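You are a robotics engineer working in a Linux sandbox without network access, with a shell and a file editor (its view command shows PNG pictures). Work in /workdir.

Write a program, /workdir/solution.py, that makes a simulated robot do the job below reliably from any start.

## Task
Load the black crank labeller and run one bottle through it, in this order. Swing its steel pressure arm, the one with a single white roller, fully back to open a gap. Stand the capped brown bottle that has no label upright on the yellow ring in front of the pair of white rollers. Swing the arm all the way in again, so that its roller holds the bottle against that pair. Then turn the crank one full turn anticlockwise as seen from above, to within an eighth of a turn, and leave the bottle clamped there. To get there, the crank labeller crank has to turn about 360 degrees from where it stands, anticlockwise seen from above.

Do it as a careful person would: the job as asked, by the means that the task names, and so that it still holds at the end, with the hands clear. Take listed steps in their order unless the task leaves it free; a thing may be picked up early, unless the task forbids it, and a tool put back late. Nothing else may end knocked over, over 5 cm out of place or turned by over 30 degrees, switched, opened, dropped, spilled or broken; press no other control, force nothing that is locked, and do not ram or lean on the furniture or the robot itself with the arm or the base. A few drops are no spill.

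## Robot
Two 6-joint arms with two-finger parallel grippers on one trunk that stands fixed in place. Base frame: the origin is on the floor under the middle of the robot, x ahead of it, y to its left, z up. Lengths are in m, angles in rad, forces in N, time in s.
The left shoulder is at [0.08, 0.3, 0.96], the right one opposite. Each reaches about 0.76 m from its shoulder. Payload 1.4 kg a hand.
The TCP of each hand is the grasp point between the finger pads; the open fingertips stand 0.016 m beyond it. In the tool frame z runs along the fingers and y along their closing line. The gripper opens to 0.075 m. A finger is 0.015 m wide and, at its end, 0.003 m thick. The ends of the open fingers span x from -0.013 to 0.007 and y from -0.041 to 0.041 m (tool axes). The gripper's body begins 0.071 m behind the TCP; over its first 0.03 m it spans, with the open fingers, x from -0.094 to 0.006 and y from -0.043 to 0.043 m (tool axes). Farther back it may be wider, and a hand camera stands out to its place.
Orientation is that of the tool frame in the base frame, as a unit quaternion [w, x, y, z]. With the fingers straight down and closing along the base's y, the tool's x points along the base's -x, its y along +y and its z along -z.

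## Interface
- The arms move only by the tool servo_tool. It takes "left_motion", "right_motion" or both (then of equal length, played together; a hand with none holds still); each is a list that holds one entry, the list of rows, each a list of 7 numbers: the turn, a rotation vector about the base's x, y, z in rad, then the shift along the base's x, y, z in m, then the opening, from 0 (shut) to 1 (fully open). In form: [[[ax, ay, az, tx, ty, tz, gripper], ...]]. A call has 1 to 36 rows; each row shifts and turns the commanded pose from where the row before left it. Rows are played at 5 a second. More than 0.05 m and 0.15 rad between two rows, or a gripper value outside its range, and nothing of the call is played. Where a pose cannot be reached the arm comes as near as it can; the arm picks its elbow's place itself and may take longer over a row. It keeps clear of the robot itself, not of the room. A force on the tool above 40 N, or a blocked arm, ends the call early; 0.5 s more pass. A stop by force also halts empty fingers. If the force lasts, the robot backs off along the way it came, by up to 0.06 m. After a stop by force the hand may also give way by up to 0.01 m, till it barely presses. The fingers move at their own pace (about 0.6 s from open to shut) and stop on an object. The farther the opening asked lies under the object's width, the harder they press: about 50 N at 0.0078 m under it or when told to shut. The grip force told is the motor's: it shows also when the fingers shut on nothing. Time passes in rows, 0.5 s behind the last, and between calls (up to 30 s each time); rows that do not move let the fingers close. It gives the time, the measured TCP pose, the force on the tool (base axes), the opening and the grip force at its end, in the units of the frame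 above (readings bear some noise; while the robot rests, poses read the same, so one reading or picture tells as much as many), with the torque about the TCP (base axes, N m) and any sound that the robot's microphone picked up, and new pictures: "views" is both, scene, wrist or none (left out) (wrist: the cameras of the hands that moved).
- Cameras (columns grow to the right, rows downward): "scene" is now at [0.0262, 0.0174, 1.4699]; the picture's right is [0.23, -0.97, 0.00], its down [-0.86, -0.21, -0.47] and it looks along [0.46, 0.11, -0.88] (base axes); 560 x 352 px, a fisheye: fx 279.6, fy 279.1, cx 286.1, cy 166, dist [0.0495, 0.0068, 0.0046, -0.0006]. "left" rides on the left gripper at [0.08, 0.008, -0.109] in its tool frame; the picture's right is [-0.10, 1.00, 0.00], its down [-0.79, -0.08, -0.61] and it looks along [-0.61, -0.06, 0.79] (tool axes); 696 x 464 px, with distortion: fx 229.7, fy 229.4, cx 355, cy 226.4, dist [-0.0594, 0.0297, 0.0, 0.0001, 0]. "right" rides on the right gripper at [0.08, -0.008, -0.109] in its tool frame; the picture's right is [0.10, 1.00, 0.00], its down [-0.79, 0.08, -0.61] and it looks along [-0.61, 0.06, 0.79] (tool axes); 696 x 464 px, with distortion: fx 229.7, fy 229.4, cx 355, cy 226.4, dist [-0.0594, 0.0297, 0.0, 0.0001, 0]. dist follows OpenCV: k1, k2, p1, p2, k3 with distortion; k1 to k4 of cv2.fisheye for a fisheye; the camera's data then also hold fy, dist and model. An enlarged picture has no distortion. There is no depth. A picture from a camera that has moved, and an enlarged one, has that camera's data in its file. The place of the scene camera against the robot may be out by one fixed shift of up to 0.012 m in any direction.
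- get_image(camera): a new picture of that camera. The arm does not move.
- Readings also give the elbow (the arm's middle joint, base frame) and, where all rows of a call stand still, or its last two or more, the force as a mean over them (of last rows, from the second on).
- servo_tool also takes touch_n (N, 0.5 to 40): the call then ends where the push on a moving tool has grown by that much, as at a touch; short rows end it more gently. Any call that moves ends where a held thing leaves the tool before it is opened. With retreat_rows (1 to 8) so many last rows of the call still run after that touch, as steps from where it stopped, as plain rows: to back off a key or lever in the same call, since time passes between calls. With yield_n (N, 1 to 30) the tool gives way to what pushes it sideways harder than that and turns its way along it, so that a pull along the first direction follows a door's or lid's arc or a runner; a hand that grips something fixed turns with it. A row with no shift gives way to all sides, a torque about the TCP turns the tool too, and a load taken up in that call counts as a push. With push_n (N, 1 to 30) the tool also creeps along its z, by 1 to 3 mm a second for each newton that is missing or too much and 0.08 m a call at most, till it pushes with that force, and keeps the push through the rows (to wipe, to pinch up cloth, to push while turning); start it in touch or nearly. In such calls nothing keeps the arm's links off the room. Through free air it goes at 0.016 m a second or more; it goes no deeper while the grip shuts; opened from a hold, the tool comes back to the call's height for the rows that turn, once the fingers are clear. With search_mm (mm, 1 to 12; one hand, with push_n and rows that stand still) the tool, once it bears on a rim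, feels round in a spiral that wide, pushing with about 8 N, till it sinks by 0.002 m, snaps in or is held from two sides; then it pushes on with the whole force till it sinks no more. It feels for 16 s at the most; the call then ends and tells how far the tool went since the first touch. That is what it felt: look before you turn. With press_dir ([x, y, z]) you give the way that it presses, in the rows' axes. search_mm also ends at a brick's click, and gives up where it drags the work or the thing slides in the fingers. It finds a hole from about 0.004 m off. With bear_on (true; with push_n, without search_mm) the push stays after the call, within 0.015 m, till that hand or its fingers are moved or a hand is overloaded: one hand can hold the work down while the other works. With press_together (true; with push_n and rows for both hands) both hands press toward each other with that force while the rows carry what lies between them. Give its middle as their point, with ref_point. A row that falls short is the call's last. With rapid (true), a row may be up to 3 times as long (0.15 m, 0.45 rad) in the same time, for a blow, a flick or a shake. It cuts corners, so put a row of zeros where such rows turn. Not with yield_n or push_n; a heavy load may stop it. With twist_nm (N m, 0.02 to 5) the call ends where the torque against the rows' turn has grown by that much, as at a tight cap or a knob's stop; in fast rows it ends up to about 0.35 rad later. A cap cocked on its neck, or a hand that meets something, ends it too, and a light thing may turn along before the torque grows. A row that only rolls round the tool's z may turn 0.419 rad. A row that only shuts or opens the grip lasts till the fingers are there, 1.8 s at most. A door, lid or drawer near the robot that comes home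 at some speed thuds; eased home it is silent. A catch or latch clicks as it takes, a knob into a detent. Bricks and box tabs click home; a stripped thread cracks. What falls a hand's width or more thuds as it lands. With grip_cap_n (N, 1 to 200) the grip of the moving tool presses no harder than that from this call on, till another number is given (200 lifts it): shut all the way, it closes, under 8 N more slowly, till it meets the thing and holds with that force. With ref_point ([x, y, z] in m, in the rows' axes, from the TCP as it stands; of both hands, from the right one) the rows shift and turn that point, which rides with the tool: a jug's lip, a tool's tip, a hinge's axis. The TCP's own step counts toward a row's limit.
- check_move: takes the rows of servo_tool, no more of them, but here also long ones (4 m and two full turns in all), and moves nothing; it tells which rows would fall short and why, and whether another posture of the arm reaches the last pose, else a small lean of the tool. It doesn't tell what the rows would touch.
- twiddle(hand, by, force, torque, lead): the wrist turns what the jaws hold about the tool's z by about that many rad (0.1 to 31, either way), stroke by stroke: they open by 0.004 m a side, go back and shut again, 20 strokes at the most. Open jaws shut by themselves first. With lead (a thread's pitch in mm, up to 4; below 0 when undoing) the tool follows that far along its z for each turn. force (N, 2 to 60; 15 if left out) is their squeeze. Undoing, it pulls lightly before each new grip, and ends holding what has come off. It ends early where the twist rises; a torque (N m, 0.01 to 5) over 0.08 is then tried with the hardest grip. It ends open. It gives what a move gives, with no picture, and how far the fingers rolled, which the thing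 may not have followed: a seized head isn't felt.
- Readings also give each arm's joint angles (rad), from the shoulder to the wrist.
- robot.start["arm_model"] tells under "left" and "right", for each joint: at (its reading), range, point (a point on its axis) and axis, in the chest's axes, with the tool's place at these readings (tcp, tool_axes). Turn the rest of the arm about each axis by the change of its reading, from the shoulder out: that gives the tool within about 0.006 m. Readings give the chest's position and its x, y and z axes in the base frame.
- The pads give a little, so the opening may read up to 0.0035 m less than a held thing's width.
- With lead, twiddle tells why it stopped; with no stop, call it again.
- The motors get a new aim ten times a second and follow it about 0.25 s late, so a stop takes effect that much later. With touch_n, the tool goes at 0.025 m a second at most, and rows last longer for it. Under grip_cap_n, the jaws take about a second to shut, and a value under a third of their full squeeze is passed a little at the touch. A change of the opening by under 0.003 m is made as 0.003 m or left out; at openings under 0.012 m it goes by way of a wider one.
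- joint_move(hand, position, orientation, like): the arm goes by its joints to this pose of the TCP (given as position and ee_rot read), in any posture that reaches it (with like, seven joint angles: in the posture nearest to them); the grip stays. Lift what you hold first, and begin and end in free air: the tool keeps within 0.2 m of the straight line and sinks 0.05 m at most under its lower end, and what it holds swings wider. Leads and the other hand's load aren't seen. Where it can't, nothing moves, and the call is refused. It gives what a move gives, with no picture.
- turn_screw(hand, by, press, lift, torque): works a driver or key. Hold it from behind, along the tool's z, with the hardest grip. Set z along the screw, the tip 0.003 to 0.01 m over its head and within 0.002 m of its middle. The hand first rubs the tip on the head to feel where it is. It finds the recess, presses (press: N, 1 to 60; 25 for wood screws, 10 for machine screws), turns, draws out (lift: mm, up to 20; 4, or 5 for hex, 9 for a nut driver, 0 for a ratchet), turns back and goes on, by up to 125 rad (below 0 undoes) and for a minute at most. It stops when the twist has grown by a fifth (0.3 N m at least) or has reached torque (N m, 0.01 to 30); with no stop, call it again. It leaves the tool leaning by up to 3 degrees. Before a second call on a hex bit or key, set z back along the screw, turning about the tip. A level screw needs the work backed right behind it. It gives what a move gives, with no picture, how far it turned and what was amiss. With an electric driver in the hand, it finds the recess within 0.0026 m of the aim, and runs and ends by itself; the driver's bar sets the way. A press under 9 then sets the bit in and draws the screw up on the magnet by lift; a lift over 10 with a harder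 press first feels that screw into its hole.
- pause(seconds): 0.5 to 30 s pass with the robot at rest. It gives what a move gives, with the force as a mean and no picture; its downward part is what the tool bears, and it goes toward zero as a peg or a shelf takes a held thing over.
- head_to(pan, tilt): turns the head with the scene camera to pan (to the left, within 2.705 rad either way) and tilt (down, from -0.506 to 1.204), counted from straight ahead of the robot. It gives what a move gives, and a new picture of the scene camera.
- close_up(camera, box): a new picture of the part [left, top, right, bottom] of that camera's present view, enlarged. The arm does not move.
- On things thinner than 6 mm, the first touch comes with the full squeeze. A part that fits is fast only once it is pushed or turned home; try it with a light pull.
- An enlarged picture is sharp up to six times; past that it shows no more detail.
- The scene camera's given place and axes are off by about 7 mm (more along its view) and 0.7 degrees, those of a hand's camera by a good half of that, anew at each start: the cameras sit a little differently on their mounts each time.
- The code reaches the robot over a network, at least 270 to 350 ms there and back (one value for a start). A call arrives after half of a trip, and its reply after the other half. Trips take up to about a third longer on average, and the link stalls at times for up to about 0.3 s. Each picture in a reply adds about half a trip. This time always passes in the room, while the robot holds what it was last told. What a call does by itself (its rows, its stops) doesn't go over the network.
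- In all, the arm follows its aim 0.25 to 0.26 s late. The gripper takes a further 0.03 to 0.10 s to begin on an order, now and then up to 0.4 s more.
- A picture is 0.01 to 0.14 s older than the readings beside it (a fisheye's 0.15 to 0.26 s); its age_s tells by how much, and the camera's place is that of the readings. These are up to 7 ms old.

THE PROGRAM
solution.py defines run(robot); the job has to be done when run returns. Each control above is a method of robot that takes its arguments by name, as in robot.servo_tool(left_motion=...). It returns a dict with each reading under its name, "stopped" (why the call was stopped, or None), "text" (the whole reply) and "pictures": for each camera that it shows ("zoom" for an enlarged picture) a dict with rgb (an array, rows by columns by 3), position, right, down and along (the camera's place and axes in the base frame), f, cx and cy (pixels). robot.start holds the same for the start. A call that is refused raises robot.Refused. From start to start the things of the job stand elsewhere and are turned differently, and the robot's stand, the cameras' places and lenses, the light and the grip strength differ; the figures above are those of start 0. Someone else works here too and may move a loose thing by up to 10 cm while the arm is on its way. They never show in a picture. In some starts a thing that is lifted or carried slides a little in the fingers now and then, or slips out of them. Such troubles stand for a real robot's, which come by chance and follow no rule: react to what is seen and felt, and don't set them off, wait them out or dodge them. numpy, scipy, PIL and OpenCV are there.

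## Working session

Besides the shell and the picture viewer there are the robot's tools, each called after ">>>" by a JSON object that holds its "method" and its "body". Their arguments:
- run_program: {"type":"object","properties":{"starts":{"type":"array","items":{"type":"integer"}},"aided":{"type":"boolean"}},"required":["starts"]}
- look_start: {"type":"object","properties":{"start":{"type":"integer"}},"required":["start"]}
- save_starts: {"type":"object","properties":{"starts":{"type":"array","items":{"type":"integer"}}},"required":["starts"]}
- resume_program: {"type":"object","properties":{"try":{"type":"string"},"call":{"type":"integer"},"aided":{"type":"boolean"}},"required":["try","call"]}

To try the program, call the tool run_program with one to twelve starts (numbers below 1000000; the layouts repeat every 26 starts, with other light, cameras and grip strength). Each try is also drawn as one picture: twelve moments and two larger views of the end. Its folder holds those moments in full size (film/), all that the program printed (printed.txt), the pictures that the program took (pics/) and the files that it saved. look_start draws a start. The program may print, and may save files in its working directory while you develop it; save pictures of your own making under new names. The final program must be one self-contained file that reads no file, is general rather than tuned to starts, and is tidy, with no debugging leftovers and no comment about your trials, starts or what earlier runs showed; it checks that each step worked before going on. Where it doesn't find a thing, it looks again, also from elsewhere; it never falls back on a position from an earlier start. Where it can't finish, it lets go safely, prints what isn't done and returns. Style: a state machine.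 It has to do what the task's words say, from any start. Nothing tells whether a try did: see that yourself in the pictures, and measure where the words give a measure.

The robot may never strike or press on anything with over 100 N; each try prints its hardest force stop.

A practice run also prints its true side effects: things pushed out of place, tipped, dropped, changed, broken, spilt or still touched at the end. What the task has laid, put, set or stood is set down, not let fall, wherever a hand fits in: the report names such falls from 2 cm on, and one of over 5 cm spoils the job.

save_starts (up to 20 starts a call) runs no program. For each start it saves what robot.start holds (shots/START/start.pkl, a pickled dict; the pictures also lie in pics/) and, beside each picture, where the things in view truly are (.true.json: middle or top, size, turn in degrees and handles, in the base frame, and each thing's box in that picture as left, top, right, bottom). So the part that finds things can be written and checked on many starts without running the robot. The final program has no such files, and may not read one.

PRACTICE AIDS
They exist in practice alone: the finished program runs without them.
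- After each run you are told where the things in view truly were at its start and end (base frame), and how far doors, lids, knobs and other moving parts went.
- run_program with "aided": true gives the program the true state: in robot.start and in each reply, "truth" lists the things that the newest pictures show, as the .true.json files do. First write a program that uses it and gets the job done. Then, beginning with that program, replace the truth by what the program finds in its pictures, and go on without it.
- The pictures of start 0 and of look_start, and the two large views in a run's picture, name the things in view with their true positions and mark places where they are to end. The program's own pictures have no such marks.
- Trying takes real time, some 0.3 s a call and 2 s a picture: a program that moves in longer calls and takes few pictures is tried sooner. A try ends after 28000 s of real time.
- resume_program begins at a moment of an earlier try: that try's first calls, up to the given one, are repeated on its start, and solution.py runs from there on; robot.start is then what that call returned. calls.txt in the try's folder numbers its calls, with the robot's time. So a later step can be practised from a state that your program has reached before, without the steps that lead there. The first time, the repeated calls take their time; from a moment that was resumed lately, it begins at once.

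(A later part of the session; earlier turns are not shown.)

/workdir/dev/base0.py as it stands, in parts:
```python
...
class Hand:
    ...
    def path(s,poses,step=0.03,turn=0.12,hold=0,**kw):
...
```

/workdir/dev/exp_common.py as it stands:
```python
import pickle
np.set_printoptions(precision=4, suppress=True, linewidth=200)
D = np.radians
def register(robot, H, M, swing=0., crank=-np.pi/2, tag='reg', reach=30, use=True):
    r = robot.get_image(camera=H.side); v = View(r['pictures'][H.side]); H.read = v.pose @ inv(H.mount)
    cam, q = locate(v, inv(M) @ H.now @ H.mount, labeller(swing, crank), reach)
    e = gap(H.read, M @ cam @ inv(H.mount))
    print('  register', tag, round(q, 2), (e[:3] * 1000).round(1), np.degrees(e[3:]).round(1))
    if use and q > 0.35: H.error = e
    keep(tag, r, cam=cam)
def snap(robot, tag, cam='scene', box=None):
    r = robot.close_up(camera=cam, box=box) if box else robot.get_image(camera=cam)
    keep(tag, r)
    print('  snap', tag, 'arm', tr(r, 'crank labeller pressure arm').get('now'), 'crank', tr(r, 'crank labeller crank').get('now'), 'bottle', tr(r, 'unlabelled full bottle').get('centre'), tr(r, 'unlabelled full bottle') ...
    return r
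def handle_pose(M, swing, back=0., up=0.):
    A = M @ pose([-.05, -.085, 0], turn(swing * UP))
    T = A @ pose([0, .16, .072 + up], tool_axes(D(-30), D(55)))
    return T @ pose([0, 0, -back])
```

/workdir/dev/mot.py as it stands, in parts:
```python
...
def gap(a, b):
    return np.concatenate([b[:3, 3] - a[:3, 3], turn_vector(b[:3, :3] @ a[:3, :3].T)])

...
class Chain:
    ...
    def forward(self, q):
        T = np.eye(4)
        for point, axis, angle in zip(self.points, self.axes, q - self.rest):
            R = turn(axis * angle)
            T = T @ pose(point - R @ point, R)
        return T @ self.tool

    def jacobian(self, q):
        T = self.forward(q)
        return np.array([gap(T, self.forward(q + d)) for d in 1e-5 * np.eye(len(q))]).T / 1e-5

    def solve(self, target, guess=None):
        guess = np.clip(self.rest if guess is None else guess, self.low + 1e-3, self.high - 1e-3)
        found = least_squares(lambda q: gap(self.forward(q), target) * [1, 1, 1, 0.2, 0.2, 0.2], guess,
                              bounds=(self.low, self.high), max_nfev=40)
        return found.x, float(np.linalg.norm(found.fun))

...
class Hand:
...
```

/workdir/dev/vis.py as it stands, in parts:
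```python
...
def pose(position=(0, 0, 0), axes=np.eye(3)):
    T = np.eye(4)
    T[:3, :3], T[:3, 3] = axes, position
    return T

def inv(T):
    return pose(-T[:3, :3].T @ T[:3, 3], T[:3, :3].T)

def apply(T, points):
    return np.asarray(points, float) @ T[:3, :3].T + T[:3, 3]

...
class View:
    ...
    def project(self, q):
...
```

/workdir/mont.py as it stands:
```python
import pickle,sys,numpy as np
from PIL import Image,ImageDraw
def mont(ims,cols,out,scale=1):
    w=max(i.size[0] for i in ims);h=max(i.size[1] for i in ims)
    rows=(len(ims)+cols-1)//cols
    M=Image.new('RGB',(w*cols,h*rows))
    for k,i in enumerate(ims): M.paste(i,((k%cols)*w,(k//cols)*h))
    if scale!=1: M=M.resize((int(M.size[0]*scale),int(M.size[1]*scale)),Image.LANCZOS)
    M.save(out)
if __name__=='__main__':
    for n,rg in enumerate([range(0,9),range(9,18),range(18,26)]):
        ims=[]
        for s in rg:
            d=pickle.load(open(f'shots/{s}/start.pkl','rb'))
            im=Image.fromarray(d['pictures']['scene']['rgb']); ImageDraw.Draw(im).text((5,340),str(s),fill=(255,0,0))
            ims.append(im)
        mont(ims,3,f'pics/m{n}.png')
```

```bash
cd /workdir; cut -c1-200 runs/010_start0/printed.txt | sed 's/  */ /g; s/lag \[/[/; s/^r t //' | sed -n 8,82p
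```

```text
 phi -93.0 true -89.9 F 4.2
135.1 at [ 0.6667 -0.0614 1.1025] [-12.3 -3.2 0.1] [-1.6 2.6 0.1] F [-14.8 -7.1 -0.8] M [0.24, -0.12, 0.42] w 0.0232 50.4 
 phi -83.0 true -82.0 F 15.6
137.1 at [ 0.6826 -0.0521 1.1031] [-10.3 -12.3 -10.4] [-3. 4. -0.8] F [-14.1 -7.6 0.1] M [-0.03, 0.06, 0.4] w 0.023 50.2 
 phi -64.0 true -65.2 F 16.0
138.9 at [ 0.6968 -0.0389 1.1035] [ 6.7 -39.4 -5.7] [-3.3 2.5 -4.8] F [-9.4 -9.1 0.8] M [-0.11, 0.07, 0.38] w 0.0227 50.2 
 phi -43.0 true -47.5 F 13.1
140.8 at [ 0.7073 -0.0226 1.1038] [ 22.7 -53.4 2.2] [-2.4 0.1 -8.5] F [ -6.6 -10.5 -0.5] M [0.03, 0.0, 0.31] w 0.0225 49.9 
 phi -20.0 true -30.1 F 12.1
142.8 at [ 0.7104 -0.026 1.1032] [-1.3 -2.2 5.2] [-0.3 -0.6 -0.6] F [-1.5 -0.8 1.5] M [-0.35, 0.29, -0.18] w 0.0225 50.0 
144.2 at [ 0.711 -0.0254 1.0984] [-0.7 -1.6 0.4] [-0.3 -0.4 -0.7] F [-0.6 0.3 0.9] M [-0.04, -0.01, -0.03] w 0.0565 0.0 
 snap c arm 47.3 crank 62.3 bottle [0.624, 0.16, 0.976] 0
146.4 at [ 0.6623 -0.064 1.099 ] [ 1. 2.3 -7.4] [-0.5 0.5 0.3] F [8.2 3.8 2.9] M [-0.03, 0.05, -0.05] w 0.0565 0.1 
152.3 at [ 0.6556 -0.074 1.0938] [ 2.7 0.2 -9.6] [-0.6 0.9 0.3] F [4.6 1.9 1.4] M [-0.06, 0.04, 0.01] w 0.0 38.2 
 register pad 0.62 [-6.5 -3.4 -0.1] [-0.5 -1.1 1.2]
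155.0 at [ 0.7056 -0.0508 1.0997] [-0.8 -1.3 4.1] [-0. -0.5 0.2] F [-6.9 -2.9 -0.3] M [-0.02, -0.06, 0.03] w 0.0 38.5 
 phi -29.700000000000003 true -27.700000000000003 F 5.9
157.1 at [ 0.7125 -0.0301 1.1003] [ 13.4 -31.6 5.3] [-0. -1. -5.8] F [-5.1 -3.9 -0.6] M [0.02, -0.06, -0.12] w 0.0 38.8 
 phi -5.700000000000003 true -11.700000000000003 F 4.4
159.1 at [ 0.7181 -0.0074 1.1007] [ 14.7 -27.5 5.5] [ 0.4 -1. -5.6] F [-5.7 -4.2 -1.8] M [0.05, -0.07, -0.16] w 0.0 38.3 
 phi 16.299999999999997 true 10.099999999999994 F 2.4
161.0 at [0.7172 0.0074 1.1006] [ 11.8 -20.1 5.2] [ 0.5 -0.7 -4.3] F [-5.2 -3.5 -1.8] M [0.04, -0.05, -0.14] w 0.0 39.1 
 phi 31.299999999999997 true 25.0 F 0.3
162.8 at [0.7163 0.0083 1.1005] [ 8.5 -16.7 5.8] [ 0.3 -0.8 -3.3] F [-3.8 -3.4 -0.7] M [0.0, 0.03, -0.04] w 0.0 38.3 
 phi 32.3 true 26.299999999999997 F 0.8
164.8 at [0.716 0.0111 1.0978] [ 11.2 -18.2 2.9] [ 0.2 -0.7 -4.3] F [-3.8 -3.1 -1.4] M [0.0, -0.06, -0.08] w 0.0 38.2 
 phi 34.3 true 28.599999999999994 F 0.4
166.7 at [0.7158 0.0118 1.0947] [ 10.2 -16.3 0. ] [-0.2 -0.2 -3.9] F [-3.9 -3. -1.3] M [0.06, -0.05, -0.1] w 0.0 38.4 
 phi 35.3 true 29.599999999999994 F 0.2
168.6 at [0.7152 0.0122 1.0932] [ 9.2 -15.2 -1.4] [-0.3 0.1 -3.7] F [ 0. -0.6 -0.1] M [-0.05, 0.03, -0.11] w 0.0 39.0 
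 phi 36.3 true 30.400000000000006 F 0.5
170.6 at [0.7142 0.0148 1.0923] [ 10.1 -15.1 -2.4] [-0.4 0.2 -3.3] F [-1.1 -1.9 -0.3] M [-0.02, 0.04, -0.09] w 0.0 38.7 
 phi 39.3 true 33.3 F 0.8
172.4 at [0.7119 0.0181 1.0913] [ 11. -15.5 -3.5] [-0.4 0.3 -3.6] F [-6. -3.8 -2.2] M [0.06, -0.1, -0.1] w 0.0 38.4 
 phi 43.3 true 37.3 F 0
174.3 at [0.711 0.0188 1.0873] [ 9.3 -12.8 -7.1] [-0.8 1. -3.2] F [ 1. -0.6 0. ] M [-0.09, 0.04, -0.01] w 0.0 38.9 
 phi 44.3 true 38.69999999999999 F 1.1
176.3 at [0.7075 0.0244 1.0878] [ 11.5 -14.1 -7.3] [-1. 0.9 -3.6] F [ 0.6 -1.1 0.7] M [-0.03, 0.04, -0.11] w 0.0 38.2 
 phi 51.3 true 45.19999999999999 F 1.2
178.2 at [0.7017 0.0295 1.0888] [ 10.7 -12.5 -6.3] [-0.6 0.8 -3.3] F [-4.2 -2.2 -1.7] M [0.04, -0.08, -0.13] w 0.0 38.8 
 phi 59.3 true 53.30000000000001 F 0
180.0 at [0.7 0.0294 1.0907] [ 8.5 -9.5 -3.5] [-0.4 0.3 -3. ] F [-9.3 -3.1 -1.1] M [0.09, -0.05, -0.08] w 0.0 38.6 
 phi 60.3 true 54.5 F 0
182.1 at [0.6994 0.0295 1.0923] [ 7.9 -9.4 -1.9] [-0.4 0.1 -2.7] F [1.3 0.4 0.6] M [-0.05, 0.08, -0.08] w 0.0 38.4 
 phi 61.3 true 55.19999999999999 F 0.9
183.9 at [0.6983 0.0322 1.0918] [ 10.7 -11.1 -3.1] [-0.2 0. -3.1] F [4.5 0.1 0.7] M [-0.06, 0.05, -0.1] w 0.0 38.1 
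 phi 64.3 true 58.0 F 4.0
185.8 at [0.6886 0.0404 1.0921] [ 13.9 -16.6 -5.3] [-0.4 0.4 -3.8] F [ 1.5 -1.6 0.5] M [-0.03, 0.03, -0.03] w 0.0 39.0 
 phi 78.3 true 71.19999999999999 F 1.8
187.2 at [0.6904 0.0388 1.0955] [ 1.6 -1.4 1.4] [-0.1 0.1 -0.7] F [-5.7 -2.4 -0.4] M [0.06, -0.13, 0.0] w 0.0 38.4 
 snap pg arm 47.5 crank 161.3 bottle [0.624, 0.16, 0.976] 0
188.7 at [0.6909 0.0372 1.0972] [0. 0. 0.] [0. 0. 0.] F [-4.2 -0.4 -0.4] M [0.04, -0.1, -0.05] w 0.0 38.3 
 >> right hand out of reach, approached as far as the arm can: row 1 (row 1: the arm is stretched; short by 0.011 m and 0.0 rad)
 snap p arm 47.5 crank 161.3 bottle [0.624, 0.16, 0.976] 0
194.6 at [0.6448 0.0311 1.0907] [ 2.5 1.3 -14.3] [ 0. 1.4 -0.3] F [6.7 3.4 1.5] M [0.02, 0.09, 0.05] w 0.056 0.0 
 register g2 0.47 [-7.7 -4.3 -1.2] [ 0.1 -0.5 -0.1]
197.0 at [0.676 0.0463 1.1047] [-1.7 -0.8 6.7] [ 0.7 -0.3 -0.2] F [1.3 1.6 1.5] M [0.0, 0.01, -0.01] w 0.056 0.1 
198.6 at [0.6773 0.0469 1.091 ] [-0.4 -0.2 -7. ] [-0.4 0.5 -0.2] F [3. 2. 1.1] M [-0.07, -0.05, -0.04] w 0.023 49.9 
 snap gg arm 47.5 crank 161.8 bottle [0.624, 0.16, 0.976] 0
 phi 71.30000000000001 true 71.80000000000001 F 2.2
201.0 at [0.6741 0.0504 1.0919] [19.2 -6.1 -4.8] [ 0.7 -3. -0.9] F [12.6 3.2 -0.1] M [0.05, -0.24, 0.48] w 0.023 50.0 
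 phi 75.30000000000001 true 72.6 F 11.4
203.2 at [0.665 0.055 1.0918] [ 37.1 -22.1 1.4] [ 1.2 -6.1 -3.5] F [17.9 3.6 -0.1] M [0.07, -0.19, 0.75] w 0.0227 49.7 
 phi 85.30000000000001 true 81.19999999999999 F 17.5
205.1 at [0.65 0.0542 1.0912] [ 38.6 -14.6 8. ] [ 1.5 -7.1 -2.7] F [18.5 3.7 -0.3] M [0.07, -0.16, 0.7] w 0.023 50.0 
 phi 99.30000000000001 true 96.9 F 18.9
207.0 at [0.6353 0.0467 1.0908] [24.9 12.7 12.4] [ 4. -7. 1.7] F [18.2 7.1 -0.4] M [0.06, -0.14, 0.74] w 0.023 49.9 
 phi 115.30000000000001 true 113.9 F 19.5
209.0 at [0.6246 0.0326 1.09 ] [12.4 43.6 14.4] [ 6.2 -6.4 6.7] F [15.8 11.2 1.5] M [0.04, -0.11, 0.61] w 0.0232 50.6 
 phi 133.3 true 129.3 F 19.2
210.7 at [0.6233 0.0375 1.0902] [ 1. 2.5 -7.8] [-1.2 -0.3 1.7] F [-5.7 -4.4 0.2] M [-0.04, -0.28, 0.24] w 0.0232 49.9 
 snap gg arm 47.4 crank 219.4 bottle [0.624, 0.16, 0.975] 0
212.6 at [0.6238 0.0356 1.0903] [ 1.5 0.6 -7.7] [-0.6 0.2 0.2] F [-3.9 -1.6 -3. ] M [-0.01, -0.09, 0.1] w 0.0563 0.1 
 snap g arm 47.4 crank 219.3 bottle [0.624, 0.16, 0.975] 0
214.3 at [0.5904 0.0186 1.0999] [ 2.3 0.3 -10.3] [-0.9 0.8 -0.2] F [10.7 6.4 4.6] M [-0.1, 0.12, 0.08] w 0.0563 0.2 
```

```bash
cd /workdir/dev
cat vis.py mot.py > _lib.py; cat > an1.py <<'E'
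from _lib import *
import pickle
np.set_printoptions(precision=3,suppress=True,linewidth=200)
d=pickle.load(open('../shots/0/start.pkl','rb'))
C=Chain(d['arm_model']['right'],pose([0,0,.96]));C.low[2]=0.2
S=pickle.load(open('../runs/010_start0/steps.pkl','rb'))
A=[];B=[];mins=[]
for side,aim,r in S:
    q=np.array(r['right_joint angles'])[C.used];qa,e=C.solve(aim,q)
    w,x,y,z=r['right_ee_rot'];T=pose(r['right_position'],Rotation.from_quat([x,y,z,w]).as_matrix())
    tau=-C.jacobian(q).T@np.r_[r['right_contact_force'],r['right_moment']]
    mins.append((r['time_s'],round(qa[2],2),round(q[2],2)))
    if r['time_s']<186: A.append(qa-q);B.append(tau)
print(' '.join(f'{a}:{b}/{c}' for a,b,c in mins))
A=np.array(A);B=np.array(B)
for j in range(6):
    k=np.polyfit(A[:,j],B[:,j],1);print(j,k,np.std(B[:,j]-np.polyval(k,A[:,j])),np.std(B[:,j]))
print(gap(C.forward(q),T))
E
python3 an1.py
cat > e5.py <<'E'
def run(robot):
    for side in ('right',):
        H = Hand(robot, side); H.chain.low[2] = 0.2
        for base in ([.5, .8, .6, .4, 1.57, 0], [.5, .9, .6, 1.0, 1.57, 0], [.5, .9, .6, .3, 2.0, 1.5]):
            for el in (.6, .5, .45, .4, .35, .3, .25):
                q = np.array(base); q[2] = el; q[1] += (.6 - el) / 2
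                rows = []; a = H.aim
                for t in np.linspace(0, 1, 31)[1:]:
                    b = H.chain.forward(H.joints + (q - H.joints) * t); d = gap(a, b); a = b
                    rows.append([float(v) for v in (*d[3:], *d[:3], 1.0)])
                r = robot.check_move(right_motion=[rows])
                print(base, el, r['text'][:230].replace('\n', ' | '))
E
cat vis.py mot.py model.py exp_common.py e5.py > ../solution.py
```

```text
122.7:1.29/1.3 125.9:1.29/1.3 129.3:1.2/1.21 131.6:0.96/0.98 133.3:0.96/0.98 135.1:0.94/0.96 137.1:0.9/0.93 138.9:0.77/0.79 140.8:0.5/0.52 142.8:0.34/0.43 144.2:0.34/0.45 146.4:1.15/1.15 152.3:1.51/1.5 155.0:1.12/1.13 157.1:1.01/1.02 159.1:0.82/0.83 161.0:0.65/0.67 162.8:0.55/0.59 164.8:0.54/0.58 166.7:0.53/0.56 168.6:0.52/0.56 170.6:0.51/0.53 172.4:0.49/0.51 174.3:0.47/0.48 176.3:0.46/0.46 178.2:0.42/0.42 180.0:0.38/0.41 182.1:0.38/0.41 183.9:0.38/0.39 185.8:0.38/0.42 187.2:0.36/0.32 188.7:0.27/0.3 194.6:0.95/0.95 197.0:0.29/0.34 198.6:0.29/0.39 201.0:0.51/0.5 203.2:0.55/0.57 205.1:0.63/0.61 207.0:0.73/0.74 209.0:0.83/0.81 210.7:0.81/0.83 212.6:0.81/0.83 214.3:1.09/1.09 217.4:0.43/0.5 219.2:0.38/0.37 220.9:0.38/0.37 223.8:0.99/0.99 226.3:0.88/0.9 227.9:0.36/0.36 230.1:0.36/0.3 231.6:0.33/0.31 236.8:0.28/0.46 238.7:0.31/0.31 240.3:0.31/0.27 242.8:0.95/0.94 245.1:1.1/1.1 247.5:1.17/1.19 249.4:1.05/1.08 250.8:0.94/0.96 253.3:0.94/0.96 255.1:1.17/1.17 257.7:0.34/0.33
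0 [63.919 -0.018] 0.49982710005841 1.022001525872249
1 [23.747  0.004] 0.6669396943074467 0.773544511107051
2 [-1.146 -0.258] 0.7136816255533126 0.7141871812696587
3 [ 8.566 -0.325] 0.5071845537807599 0.579143812068902
4 [ 0.735 -0.109] 0.27150094503869515 0.2721854604194381
5 [5.598 0.05 ] 0.05804700349018602 0.07911201732543831
[-0.    -0.     0.001 -0.    -0.001  0.001]
```

>>> {"method": "run_program", "body": {"starts": [0], "aided": true}}

```text
start 0: the program ran to its end; ended at 7 s after 21 calls; force stops 0; side effects: none; picture: runs/011_start0/film.png
truly, at the start (base frame, m): crank labeller pressure arm middle [0.571, 0.183, 0.965], turned to 50.0 degrees (shut 0.0, open 50.0); unlabelled full bottle middle [0.414, -0.119, 0.945], turned 46.0 degrees; labeller cradle top [0.62, 0.16, 0.93], turned -90.0 degrees; crank labeller crank middle [0.66, -0.043, 1.067], turned to 0.0 degrees (shut 0.0, open 360.0); open amber bottle middle [0.4, 0.43, 0.945], turned 0.0 degrees; bottle cap middle [0.4, -0.7, 0.986], turned 0.0 degrees; ginger syrup bottle middle [0.4, -0.7, 0.945], turned 0.0 degrees; crank labeller pressure roller middle [0.598, 0.16, 0.97], turned to -0.0 degrees (shut 0.0, open 360.0); unshrunk neck band middle [0.49, -0.64, 0.912], turned 0.0 degrees; bottle cap middle [0.4, -0.78, 0.986], turned 0.0 degrees; mint syrup bottle middle [0.4, -0.78, 0.945], turned 0.0 degrees; crank labeller left drive roller middle [0.648, 0.18, 0.958], turned to 0.0 degrees (shut 0.0, open 360.0); unshrunk neck band middle [0.539, -0.647, 0.912], turned 0.0 degrees; unshrunk neck band middle [0.498, -0.704, 0.912], turned 0.0 degrees; crank labeller right drive roller middle [0.648, 0.14, 0.958], turned to 0.0 degrees (shut 0.0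, open 360.0); bottle cap middle [0.414, -0.119, 0.986], turned 46.0 degrees
truly, at the end (base frame, m): crank labeller pressure arm middle [0.571, 0.183, 0.965], turned to 50.0 degrees (shut 0.0, open 50.0); unlabelled full bottle middle [0.414, -0.119, 0.945], turned 46.0 degrees; labeller cradle top [0.62, 0.16, 0.93], turned -90.0 degrees; crank labeller crank middle [0.66, -0.043, 1.067], turned to 0.0 degrees (shut 0.0, open 360.0); open amber bottle middle [0.4, 0.43, 0.945], turned 0.0 degrees; bottle cap middle [0.4, -0.7, 0.986], turned 0.0 degrees; ginger syrup bottle middle [0.4, -0.7, 0.945], turned 0.0 degrees; crank labeller pressure roller middle [0.598, 0.16, 0.97], turned to -0.0 degrees (shut 0.0, open 360.0); unshrunk neck band middle [0.49, -0.64, 0.912], turned 0.0 degrees; bottle cap middle [0.4, -0.78, 0.986], turned 0.0 degrees; mint syrup bottle middle [0.4, -0.78, 0.945], turned 0.0 degrees; crank labeller left drive roller middle [0.648, 0.18, 0.958], turned to 0.0 degrees (shut 0.0, open 360.0); unshrunk neck band middle [0.539, -0.647, 0.912], turned 0.0 degrees; unshrunk neck band middle [0.498, -0.704, 0.912], turned 0.0 degrees; crank labeller right drive roller middle [0.648, 0.14, 0.958], turned to 0.0 degrees (shut 0.0, open 360.0); bottle cap middle [0.414, -0.119, 0.986], turned 46.0 degrees
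truly, parts that move: crank labeller pressure arm turns from 0 (shut) to 50 (open) degrees: 50 at the start, 50 to 50 on the way, 50 at the end; crank labeller crank turns from 0 (shut) to 360 (open) degrees: 0 at the start, 0 to 0 on the way, 0 at the end; crank labeller pressure roller turns from 0 (shut) to 360 (open) degrees: -0 at the start, -0 to -0 on the way, -0 at the end; crank labeller left drive roller turns from 0 (shut) to 360 (open) degrees: 0 at the start, 0 to 0 on the way, 0 at the end; crank labeller right drive roller turns from 0 (shut) to 360 (open) degrees: 0 at the start, 0 to 0 on the way, 0 at the end
[0.5, 0.8, 0.6, 0.4, 1.57, 0] 0.6 every row is in reach
[0.5, 0.8, 0.6, 0.4, 1.57, 0] 0.5 every row is in reach
[0.5, 0.8, 0.6, 0.4, 1.57, 0] 0.45 every row is in reach
[0.5, 0.8, 0.6, 0.4, 1.57, 0] 0.4 every row is in reach
[0.5, 0.8, 0.6, 0.4, 1.57, 0] 0.35 every row is in reach
[0.5, 0.8, 0.6, 0.4, 1.57, 0] 0.3 every row is in reach
[0.5, 0.8, 0.6, 0.4, 1.57, 0] 0.25 every row is in reach
[0.5, 0.9, 0.6, 1.0, 1.57, 0] 0.6 every row is in reach
[0.5, 0.9, 0.6, 1.0, 1.57, 0] 0.5 every row is in reach
[0.5, 0.9, 0.6, 1.0, 1.57, 0] 0.45 every row is in reach
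[0.5, 0.9, 0.6, 1.0, 1.57, 0] 0.4 every row is in reach
[0.5, 0.9, 0.6, 1.0, 1.57, 0] 0.35 every row is in reach
[0.5, 0.9, 0.6, 1.0, 1.57, 0] 0.3 every row is in reach
[0.5, 0.9, 0.6, 1.0, 1.57, 0] 0.25 every row is in reach
[0.5, 0.9, 0.6, 0.3, 2.0, 1.5] 0.6 every row is in reach
[0.5, 0.9, 0.6, 0.3, 2.0, 1.5] 0.5 every row is in reach
[0.5, 0.9, 0.6, 0.3, 2.0, 1.5] 0.45 every row is in reach
[0.5, 0.9, 0.6, 0.3, 2.0, 1.5] 0.4 every row is in reach
[0.5, 0.9, 0.6, 0.3, 2.0, 1.5] 0.35 every row is in reach
[0.5, 0.9, 0.6, 0.3, 2.0, 1.5] 0.3 every row is in reach
[0.5, 0.9, 0.6, 0.3, 2.0, 1.5] 0.25 every row is in reach
```

```bash
cd /workdir/dev
cat > an2.py <<'E'
from _lib import *
import pickle
from PIL import Image
import sys;sys.path.insert(0,'..')
from mont import mont
L=pickle.load(open('../runs/006_start0/log.pkl','rb'))
ims=[]
for i,c in ((8,'left'),(14,'right')):
    im=Image.fromarray(L[i][1]['pictures'][c]['rgb']);ims.append(im.crop((230,180,480,290)).resize((1000,440),Image.BICUBIC))
d=pickle.load(open('../shots/3/start.pkl','rb'))
ims.append(Image.fromarray(d['pictures']['left']['rgb']).crop((230,180,480,290)).resize((1000,440),Image.BICUBIC))
mont(ims,1,'../pics/z.png',0.8)
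for s in (0,1,2,3):
  d=pickle.load(open(f'../shots/{s}/start.pkl','rb'))
  for c in ('left','right'):
    w,x,y,z=d[c+'_ee_rot'];T=pose(d[c+'_position'],Rotation.from_quat([x,y,z,w]).as_matrix());v=View(d['pictures'][c]);m=inv(T)@v.pose
    print(s,c,m[:3,3].round(4),m[:3,2].round(3),v.focal,v.centre,[v.project(apply(inv(m),[.007,y,.016])).round(1) for y in(-.0375,.0375)])
E
python3 an2.py
```

```text
0 left [ 0.0801  0.0073 -0.109 ] [-0.609 -0.06   0.791] [229.7 229.4] [355.  226.4] [array([296.4, 202.1]), array([415.1, 192.1])]
0 right [ 0.08   -0.0078 -0.1091] [-0.608  0.059  0.791] [229.7 229.4] [355.  226.4] [array([295.9, 192.1]), array([414.5, 202.3])]
1 left [ 0.0798  0.0084 -0.1089] [-0.61  -0.06   0.791] [229.7 229.4] [355.  226.4] [array([294.6, 202. ]), array([413.3, 191.7])]
1 right [ 0.0801 -0.0086 -0.1094] [-0.609  0.06   0.791] [229.7 229.4] [355.  226.4] [array([297. , 191.9]), array([415.3, 202. ])]
2 left [ 0.08    0.0075 -0.1091] [-0.608 -0.06   0.791] [229.7 229.4] [355.  226.4] [array([296.1, 202.2]), array([414.7, 191.9])]
2 right [ 0.0802 -0.0077 -0.1088] [-0.609  0.06   0.791] [229.7 229.4] [355.  226.4] [array([295.5, 192.5]), array([414.2, 202.5])]
3 left [ 0.0805  0.0078 -0.1092] [-0.607 -0.06   0.792] [229.7 229.4] [355.  226.4] [array([295.9, 202.9]), array([414.2, 193.3])]
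3 right [ 0.0798 -0.0076 -0.1087] [-0.608  0.06   0.792] [229.7 229.4] [355.  226.4] [array([295.3, 192.3]), array([414.2, 202.5])]
```

View /workdir/pics/z.png

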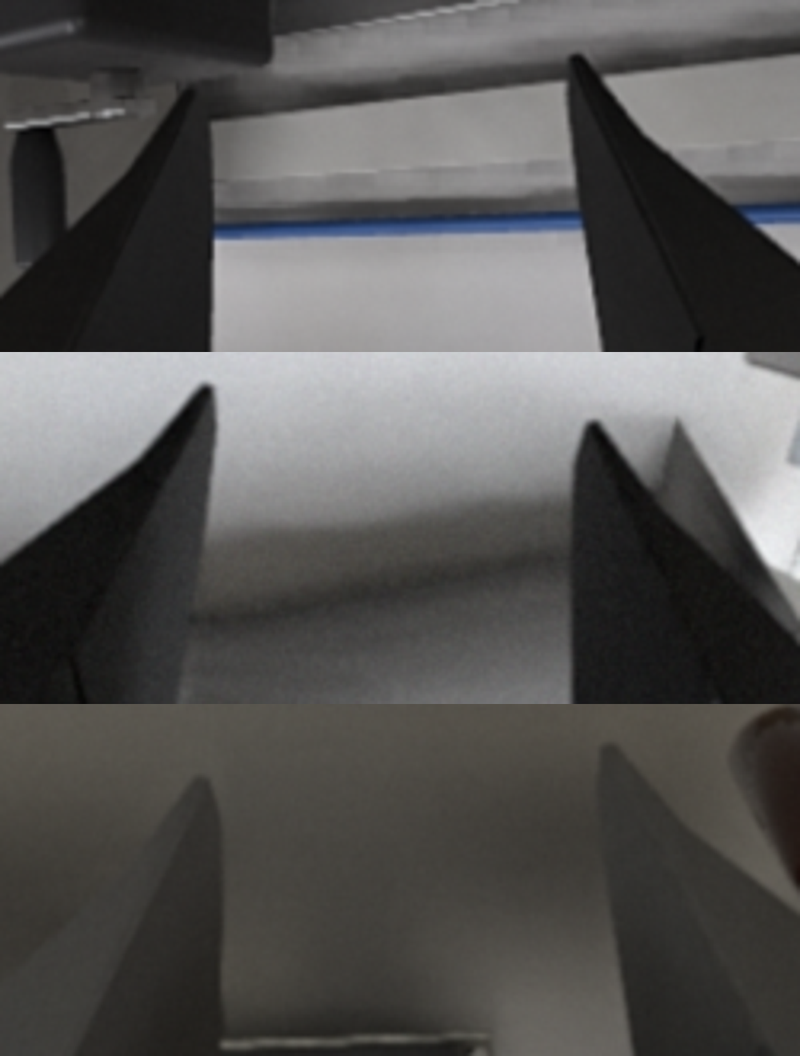

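```bash
cd /workdir; ls; ls dev runs; cat dev/vis.py
```

```text
dev
mont.py
pics
runs
shots
solution.py
start0
summ.py
dev:
P.pkl
V.pkl
_lib.py
an1.py
an2.py
ba.py
ba2.py
base0.py
e1.py
e2.py
e3.py
e4.py
e5.py
exp_common.py
kin.py
meas.py
model.py
mot.py
show.py
start0_embed.py
vis.py

runs:
002_start1
004_start0
005_start0
006_start0
007_start0
008_start0
009_start0
010_start0
011_start0
import cv2
import numpy as np
from scipy.spatial.transform import Rotation

UP = np.array([0.0, 0.0, 1.0])
BRIGHT, DARK, EITHER = 1, -1, 0

def turn(vector):
    return cv2.Rodrigues(np.asarray(vector, float))[0]

def turn_vector(matrix):
    return Rotation.from_matrix(matrix).as_rotvec()

def unit(v):
    return v / np.maximum(np.linalg.norm(v, axis=-1, keepdims=True), 1e-12)

def pose(position=(0, 0, 0), axes=np.eye(3)):
    T = np.eye(4)
    T[:3, :3], T[:3, 3] = axes, position
    return T

def inv(T):
    return pose(-T[:3, :3].T @ T[:3, 3], T[:3, :3].T)

def apply(T, points):
    return np.asarray(points, float) @ T[:3, :3].T + T[:3, 3]

def nudged(T, x):
    return pose(T[:3, 3] + x[:3], turn(x[3:6]) @ T[:3, :3])

def sample(image, px):
    flat = px.reshape(-1, 2).astype(np.float32)
    pad = -len(flat) % 1024
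    grid = np.concatenate([flat, np.zeros((pad, 2), np.float32)]).reshape(-1, 1024, 2)
    out = cv2.remap(image, grid, None, cv2.INTER_LINEAR, borderMode=cv2.BORDER_REPLICATE)
    return out.reshape((-1,) + image.shape[2:])[:len(flat)].reshape(px.shape[:-1] + image.shape[2:])

class View:
    def __init__(self, picture):
        self.rgb = np.asarray(picture["rgb"])
        u, _, vt = np.linalg.svd(np.array([picture[k] for k in ("right", "down", "along")], float).T)
        self.pose = pose(picture["position"], u @ vt)
        self.focal = np.array([picture["f"], picture.get("fy", picture["f"])], float)
        self.centre = np.array([picture["cx"], picture["cy"]], float) + PIXOFF
        self.model, self.dist = picture.get("model"), picture.get("dist")
        self.size = np.array(self.rgb.shape[1::-1])
        self.grey = cv2.GaussianBlur(self.rgb.astype(np.float32).mean(axis=2), (0, 0), 0.7)
        self.hidden = None

    def project(self, q):
        xy = q[..., :2] / np.maximum(q[..., 2:], 1e-3)
        r2 = np.sum(xy ** 2, axis=-1, keepdims=True)
        if self.model == "fisheye":
            r = np.sqrt(r2) + 1e-9
            a = np.arctan(r)
            xy = xy * a * (1 + sum(k * a ** (2 * i + 2) for i, k in enumerate(self.dist))) / r
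        elif self.model == "radial":
            k1, k2, p1, p2, k3 = self.dist
            r2 = np.minimum(r2, 5.0)
            x, y = xy[..., :1], xy[..., 1:]
            xy = xy * (1 + k1 * r2 + k2 * r2 ** 2 + k3 * r2 ** 3) + np.concatenate(
                [2 * p1 * x * y + p2 * (r2 + 2 * x * x), p1 * (r2 + 2 * y * y) + 2 * p2 * x * y], axis=-1)
        return xy * self.focal + self.centre

    def shows(self, px, margin=4):
        return np.all((px > margin) & (px < self.size - 1 - margin), axis=-1)
PIXOFF=0.0

class Cylinder:
    def __init__(self, frame, radius, low, high, tone, ends="tb", count=8):
        self.frame, self.radius, self.low, self.high = frame, radius, low, high
        self.tone, self.ends, self.count = tone, ends, count

    def outline(self, eye):
        facing = np.arctan2(eye[1], eye[0])
        half = np.arccos(min(self.radius / np.hypot(eye[0], eye[1]), 0.99))
        s = (np.arange(self.count) + 0.5) / self.count
        rows = []
        for side in (-1, 1):
            out = np.tile([np.cos(facing + side * half), np.sin(facing + side * half), 0], (self.count, 1))
            z = self.low + (self.high - self.low) * (0.05 + 0.9 * s)
            rows.append((self.radius * out + np.outer(z, UP), np.tile(UP, (self.count, 1)), out))
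        for end, z, up in (("t", self.high, 1), ("b", self.low, -1)):
            if end in self.ends:
                far = up * (eye[2] - z) > 0
                a = facing + far * np.pi + (np.pi - half if far else half) * 0.85 * (2 * s - 1)
                out = np.stack([np.cos(a), np.sin(a), 0 * a], axis=1)
                rows.append((self.radius * out + z * UP, out[:, [1, 0, 2]] * [-1, 1, 0], out + up * UP))
        points, along, out = (np.concatenate(c) for c in zip(*rows))
        return points, along, out, np.ones(len(points), bool)

    def blocks(self, eye, rays):
        a = np.sum(rays[:, :2] ** 2, axis=1) + 1e-12
        b = rays[:, :2] @ eye[:2] / a
        root = b ** 2 - (eye[:2] @ eye[:2] - self.radius ** 2) / a
        width = np.sqrt(np.maximum(root, 0))
        tz = (np.array([[self.low], [self.high]]) - eye[2]) / (rays[:, 2] + 1e-12)
        near, far = np.maximum(-b - width, tz.min(axis=0)), np.minimum(-b + width, tz.max(axis=0))
        return (root > 0) & (near < far) & (near < 0.99) & (far > 0)

class Block:
    def __init__(self, frame, low, high, rounding, tone, count=8, floor=False):
        self.frame, self.low, self.high = frame, np.array(low, float), np.array(high, float)
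        self.rounding, self.tone, self.count, self.floor = rounding, tone, count, floor

    def outline(self, eye):
        ends = np.array([self.low + self.rounding, self.high - self.rounding])
        s = 0.05 + 0.9 * (np.arange(self.count) + 0.5) / self.count
        points, along, faces = [], [], []
        for k in range(3):
            i, j = (k + 1) % 3, (k + 2) % 3
            if ends[1, k] - ends[0, k] < 0.012:
                continue
            for a in (0, 1):
                for b in (0, 1):
                    if not self.floor and ((i, a) == (2, 0) or (j, b) == (2, 0)):
                        continue
                    p, face = np.empty((self.count, 3)), np.zeros((self.count, 3))
                    p[:, i], p[:, j], p[:, k] = ends[a, i], ends[b, j], ends[0, k] + s * (ends[1, k] - ends[0, k])
                    face[:, i], face[:, j] = 2 * a - 1, 2 * b - 1
                    points.append(p), faces.append(face), along.append(np.tile(np.eye(3)[k], (self.count, 1)))
        points, along, faces = np.concatenate(points), np.concatenate(along), np.concatenate(faces)
        out = unit(np.cross(along, points - eye))
        out *= np.sign(np.sum(out * faces, axis=1, keepdims=True))
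        return points + self.rounding * out, along, out, np.all(out * faces >= 0, axis=1)

    def blocks(self, eye, rays):
        inset = 0.3 * self.rounding
        t = (np.array([self.low + inset, self.high - inset])[:, None] - eye) / (rays + 1e-12)
        near, far = t.min(axis=0).max(axis=1), t.max(axis=0).min(axis=1)
        return (near < far) & (near < 0.99) & (far > 0)

class Ring:
    def __init__(self, frame, radius, width, count=24):
        self.frame, self.radius, self.width, self.count, self.tone = frame, radius, width, count, BRIGHT

    def outline(self, eye):
        a = np.arange(self.count) * 2 * np.pi / self.count
        out = np.stack([np.cos(a), np.sin(a), 0 * a], axis=1)
        out, side = np.concatenate([out, out]), np.repeat([1, -1], self.count)[:, None]
        return out * (self.radius + side * self.width / 2), np.cross(UP, out), out * side, np.ones(len(out), bool)

    def blocks(self, eye, rays):
        return np.zeros(len(rays), bool)

def outlines(parts, camera):
    rows = []
    for k, part in enumerate(parts):
        frame = part.frame
        p, along, out, ok = part.outline(apply(inv(frame), camera[:3, 3]))
        rows.append((apply(frame, p), along @ frame[:3, :3].T, out @ frame[:3, :3].T, ok, np.full(len(p), k)))
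    return [np.concatenate(c) for c in zip(*rows)]

class Edges:
    def __init__(self, view, parts, camera):
        points, along, out, ok, owner = outlines(parts, camera)
        eye, to_camera = camera[:3, 3], inv(camera)
        across = unit(np.cross(along, points - eye))
        across *= np.sign(np.sum(across * out, axis=1, keepdims=True))
        local = apply(to_camera, points)
        px = view.project(local)
        tangent = unit(view.project(apply(to_camera, points + 1e-4 * along)) - px)
        normal = tangent[:, ::-1] * [1, -1]
        normal *= np.sign(np.sum(normal * (view.project(apply(to_camera, points + 1e-4 * across)) - px), axis=1))[:, None]
        ok &= (local[:, 2] > 0.03) & view.shows(px)
        for k, part in enumerate(parts):
            to_part = inv(part.frame)
            ok &= (owner == k) | ~part.blocks(apply(to_part, eye), (points - eye) @ to_part[:3, :3].T)
        tones = [part.tone for part in parts]
        ok &= np.array([t is not None for t in tones])[owner]
        if view.hidden is not None:
            ok &= sample(view.hidden, px) < 0.5
        self.index = np.flatnonzero(ok)
        self.px, self.normal, self.tangent, self.owner = px[ok], normal[ok], tangent[ok], owner[ok]
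        self.tone = np.array([t or 0 for t in tones])[self.owner]

    def strength(self, view, px, gap=1.0):
        shape = (-1,) + (1,) * (px.ndim - 2)
        normal, tangent = self.normal.reshape(shape + (2,)), self.tangent.reshape(shape + (2,))
        inner, outer = (sum(sample(view.grey, px + side * gap * normal + t * tangent) for t in (-1.2, 0, 1.2)) / 3
                        for side in (-1, 1))
        tone = self.tone.reshape(shape)
        step = np.where(tone == 0, np.abs(inner - outer), tone * (inner - outer))
        return step, step / (np.abs(step) + 3 + 0.08 * (inner + outer))

    def match(self, view, reach):
        d = np.arange(-reach - 0.5, reach + 0.75, 0.5)
        step, strength = self.strength(view, self.px[:, None] + d[None, :, None] * self.normal[:, None])
        a, b, c = step[:, :-2], step[:, 1:-1], step[:, 2:]
        merit = np.where((b >= a) & (b > c), strength[:, 1:-1], 0) * np.exp(-(d[1:-1] / reach) ** 2)
        n, best = np.arange(len(merit)), merit.argmax(axis=1)
        a, b, c = a[n, best], b[n, best], c[n, best]
        offset = d[best + 1] + 0.25 * np.clip((c - a) / np.maximum(2 * b - a - c, 1e-6), -1, 1)
        return offset, np.where(merit[n, best] > 0, strength[n, best + 1], 0)

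def fit(view, model, x, spread, reaches=(6, 4, 3, 2, 2), prior=None):
    x, spread = np.array(x, float), np.asarray(spread, float)
    prior = np.zeros(len(x)) if prior is None else prior
    for reach in reaches:
        edges = Edges(view, *model(x))
        if len(edges.px) < 8:
            return x, 0.0
        offset, strength = edges.match(view, reach)
        slopes = []
        for step in np.diag(spread * 1e-2):
            parts, camera = model(x + step)
            px = view.project(apply(inv(camera), outlines(parts, camera)[0][edges.index]))
            slopes.append(np.sum((px - edges.px) * edges.normal, axis=1) * 1e2)
        J, dx = np.array(slopes).T, np.zeros(len(x))
        J[np.abs(J).max(axis=1) > 20 * np.percentile(np.abs(J).max(axis=1), 90)] = 0
        for scale in reach * np.array([1, 0.5, 0.3, 0.25]):
            w = strength ** 2 / (1 + ((offset - J @ dx) / scale) ** 2)
            dx = np.linalg.solve(J.T @ (w[:, None] * J) + np.eye(len(x)), J.T @ (w * offset) - (x - prior) / spread)
        x += dx * spread
    edges = Edges(view, *model(x))
    return x, float(np.mean(edges.strength(view, edges.px)[1])) if len(edges.px) >= 8 else 0.0

def best_shift(view, edges, reach, step=1.5):
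    d = np.arange(-reach, reach + 0.1, step)
    shifts = np.stack(np.meshgrid(d, d), axis=-1).reshape(-1, 2)
    score = edges.strength(view, edges.px[:, None] + shifts, gap=1.8)[1].mean(axis=0)
    return shifts[score.argmax()], score.max()

def draw(view, edges, scale=1):
    im = cv2.resize(np.ascontiguousarray(view.rgb), None, fx=scale, fy=scale, interpolation=cv2.INTER_CUBIC)
    off, st = edges.match(view, 2)
    for p, s, o in zip(edges.px, st, off):
        q = (p + 0.5) * scale - 0.5
        cv2.circle(im, (int(q[0] * 16), int(q[1] * 16)), 18, (0, 255, 0) if s > 0.25 and abs(o) < 0.8 else (255, 255, 0) if s > 0.25 else (255, 0, 0), -1, cv2.LINE_AA, 4)
    return im
```

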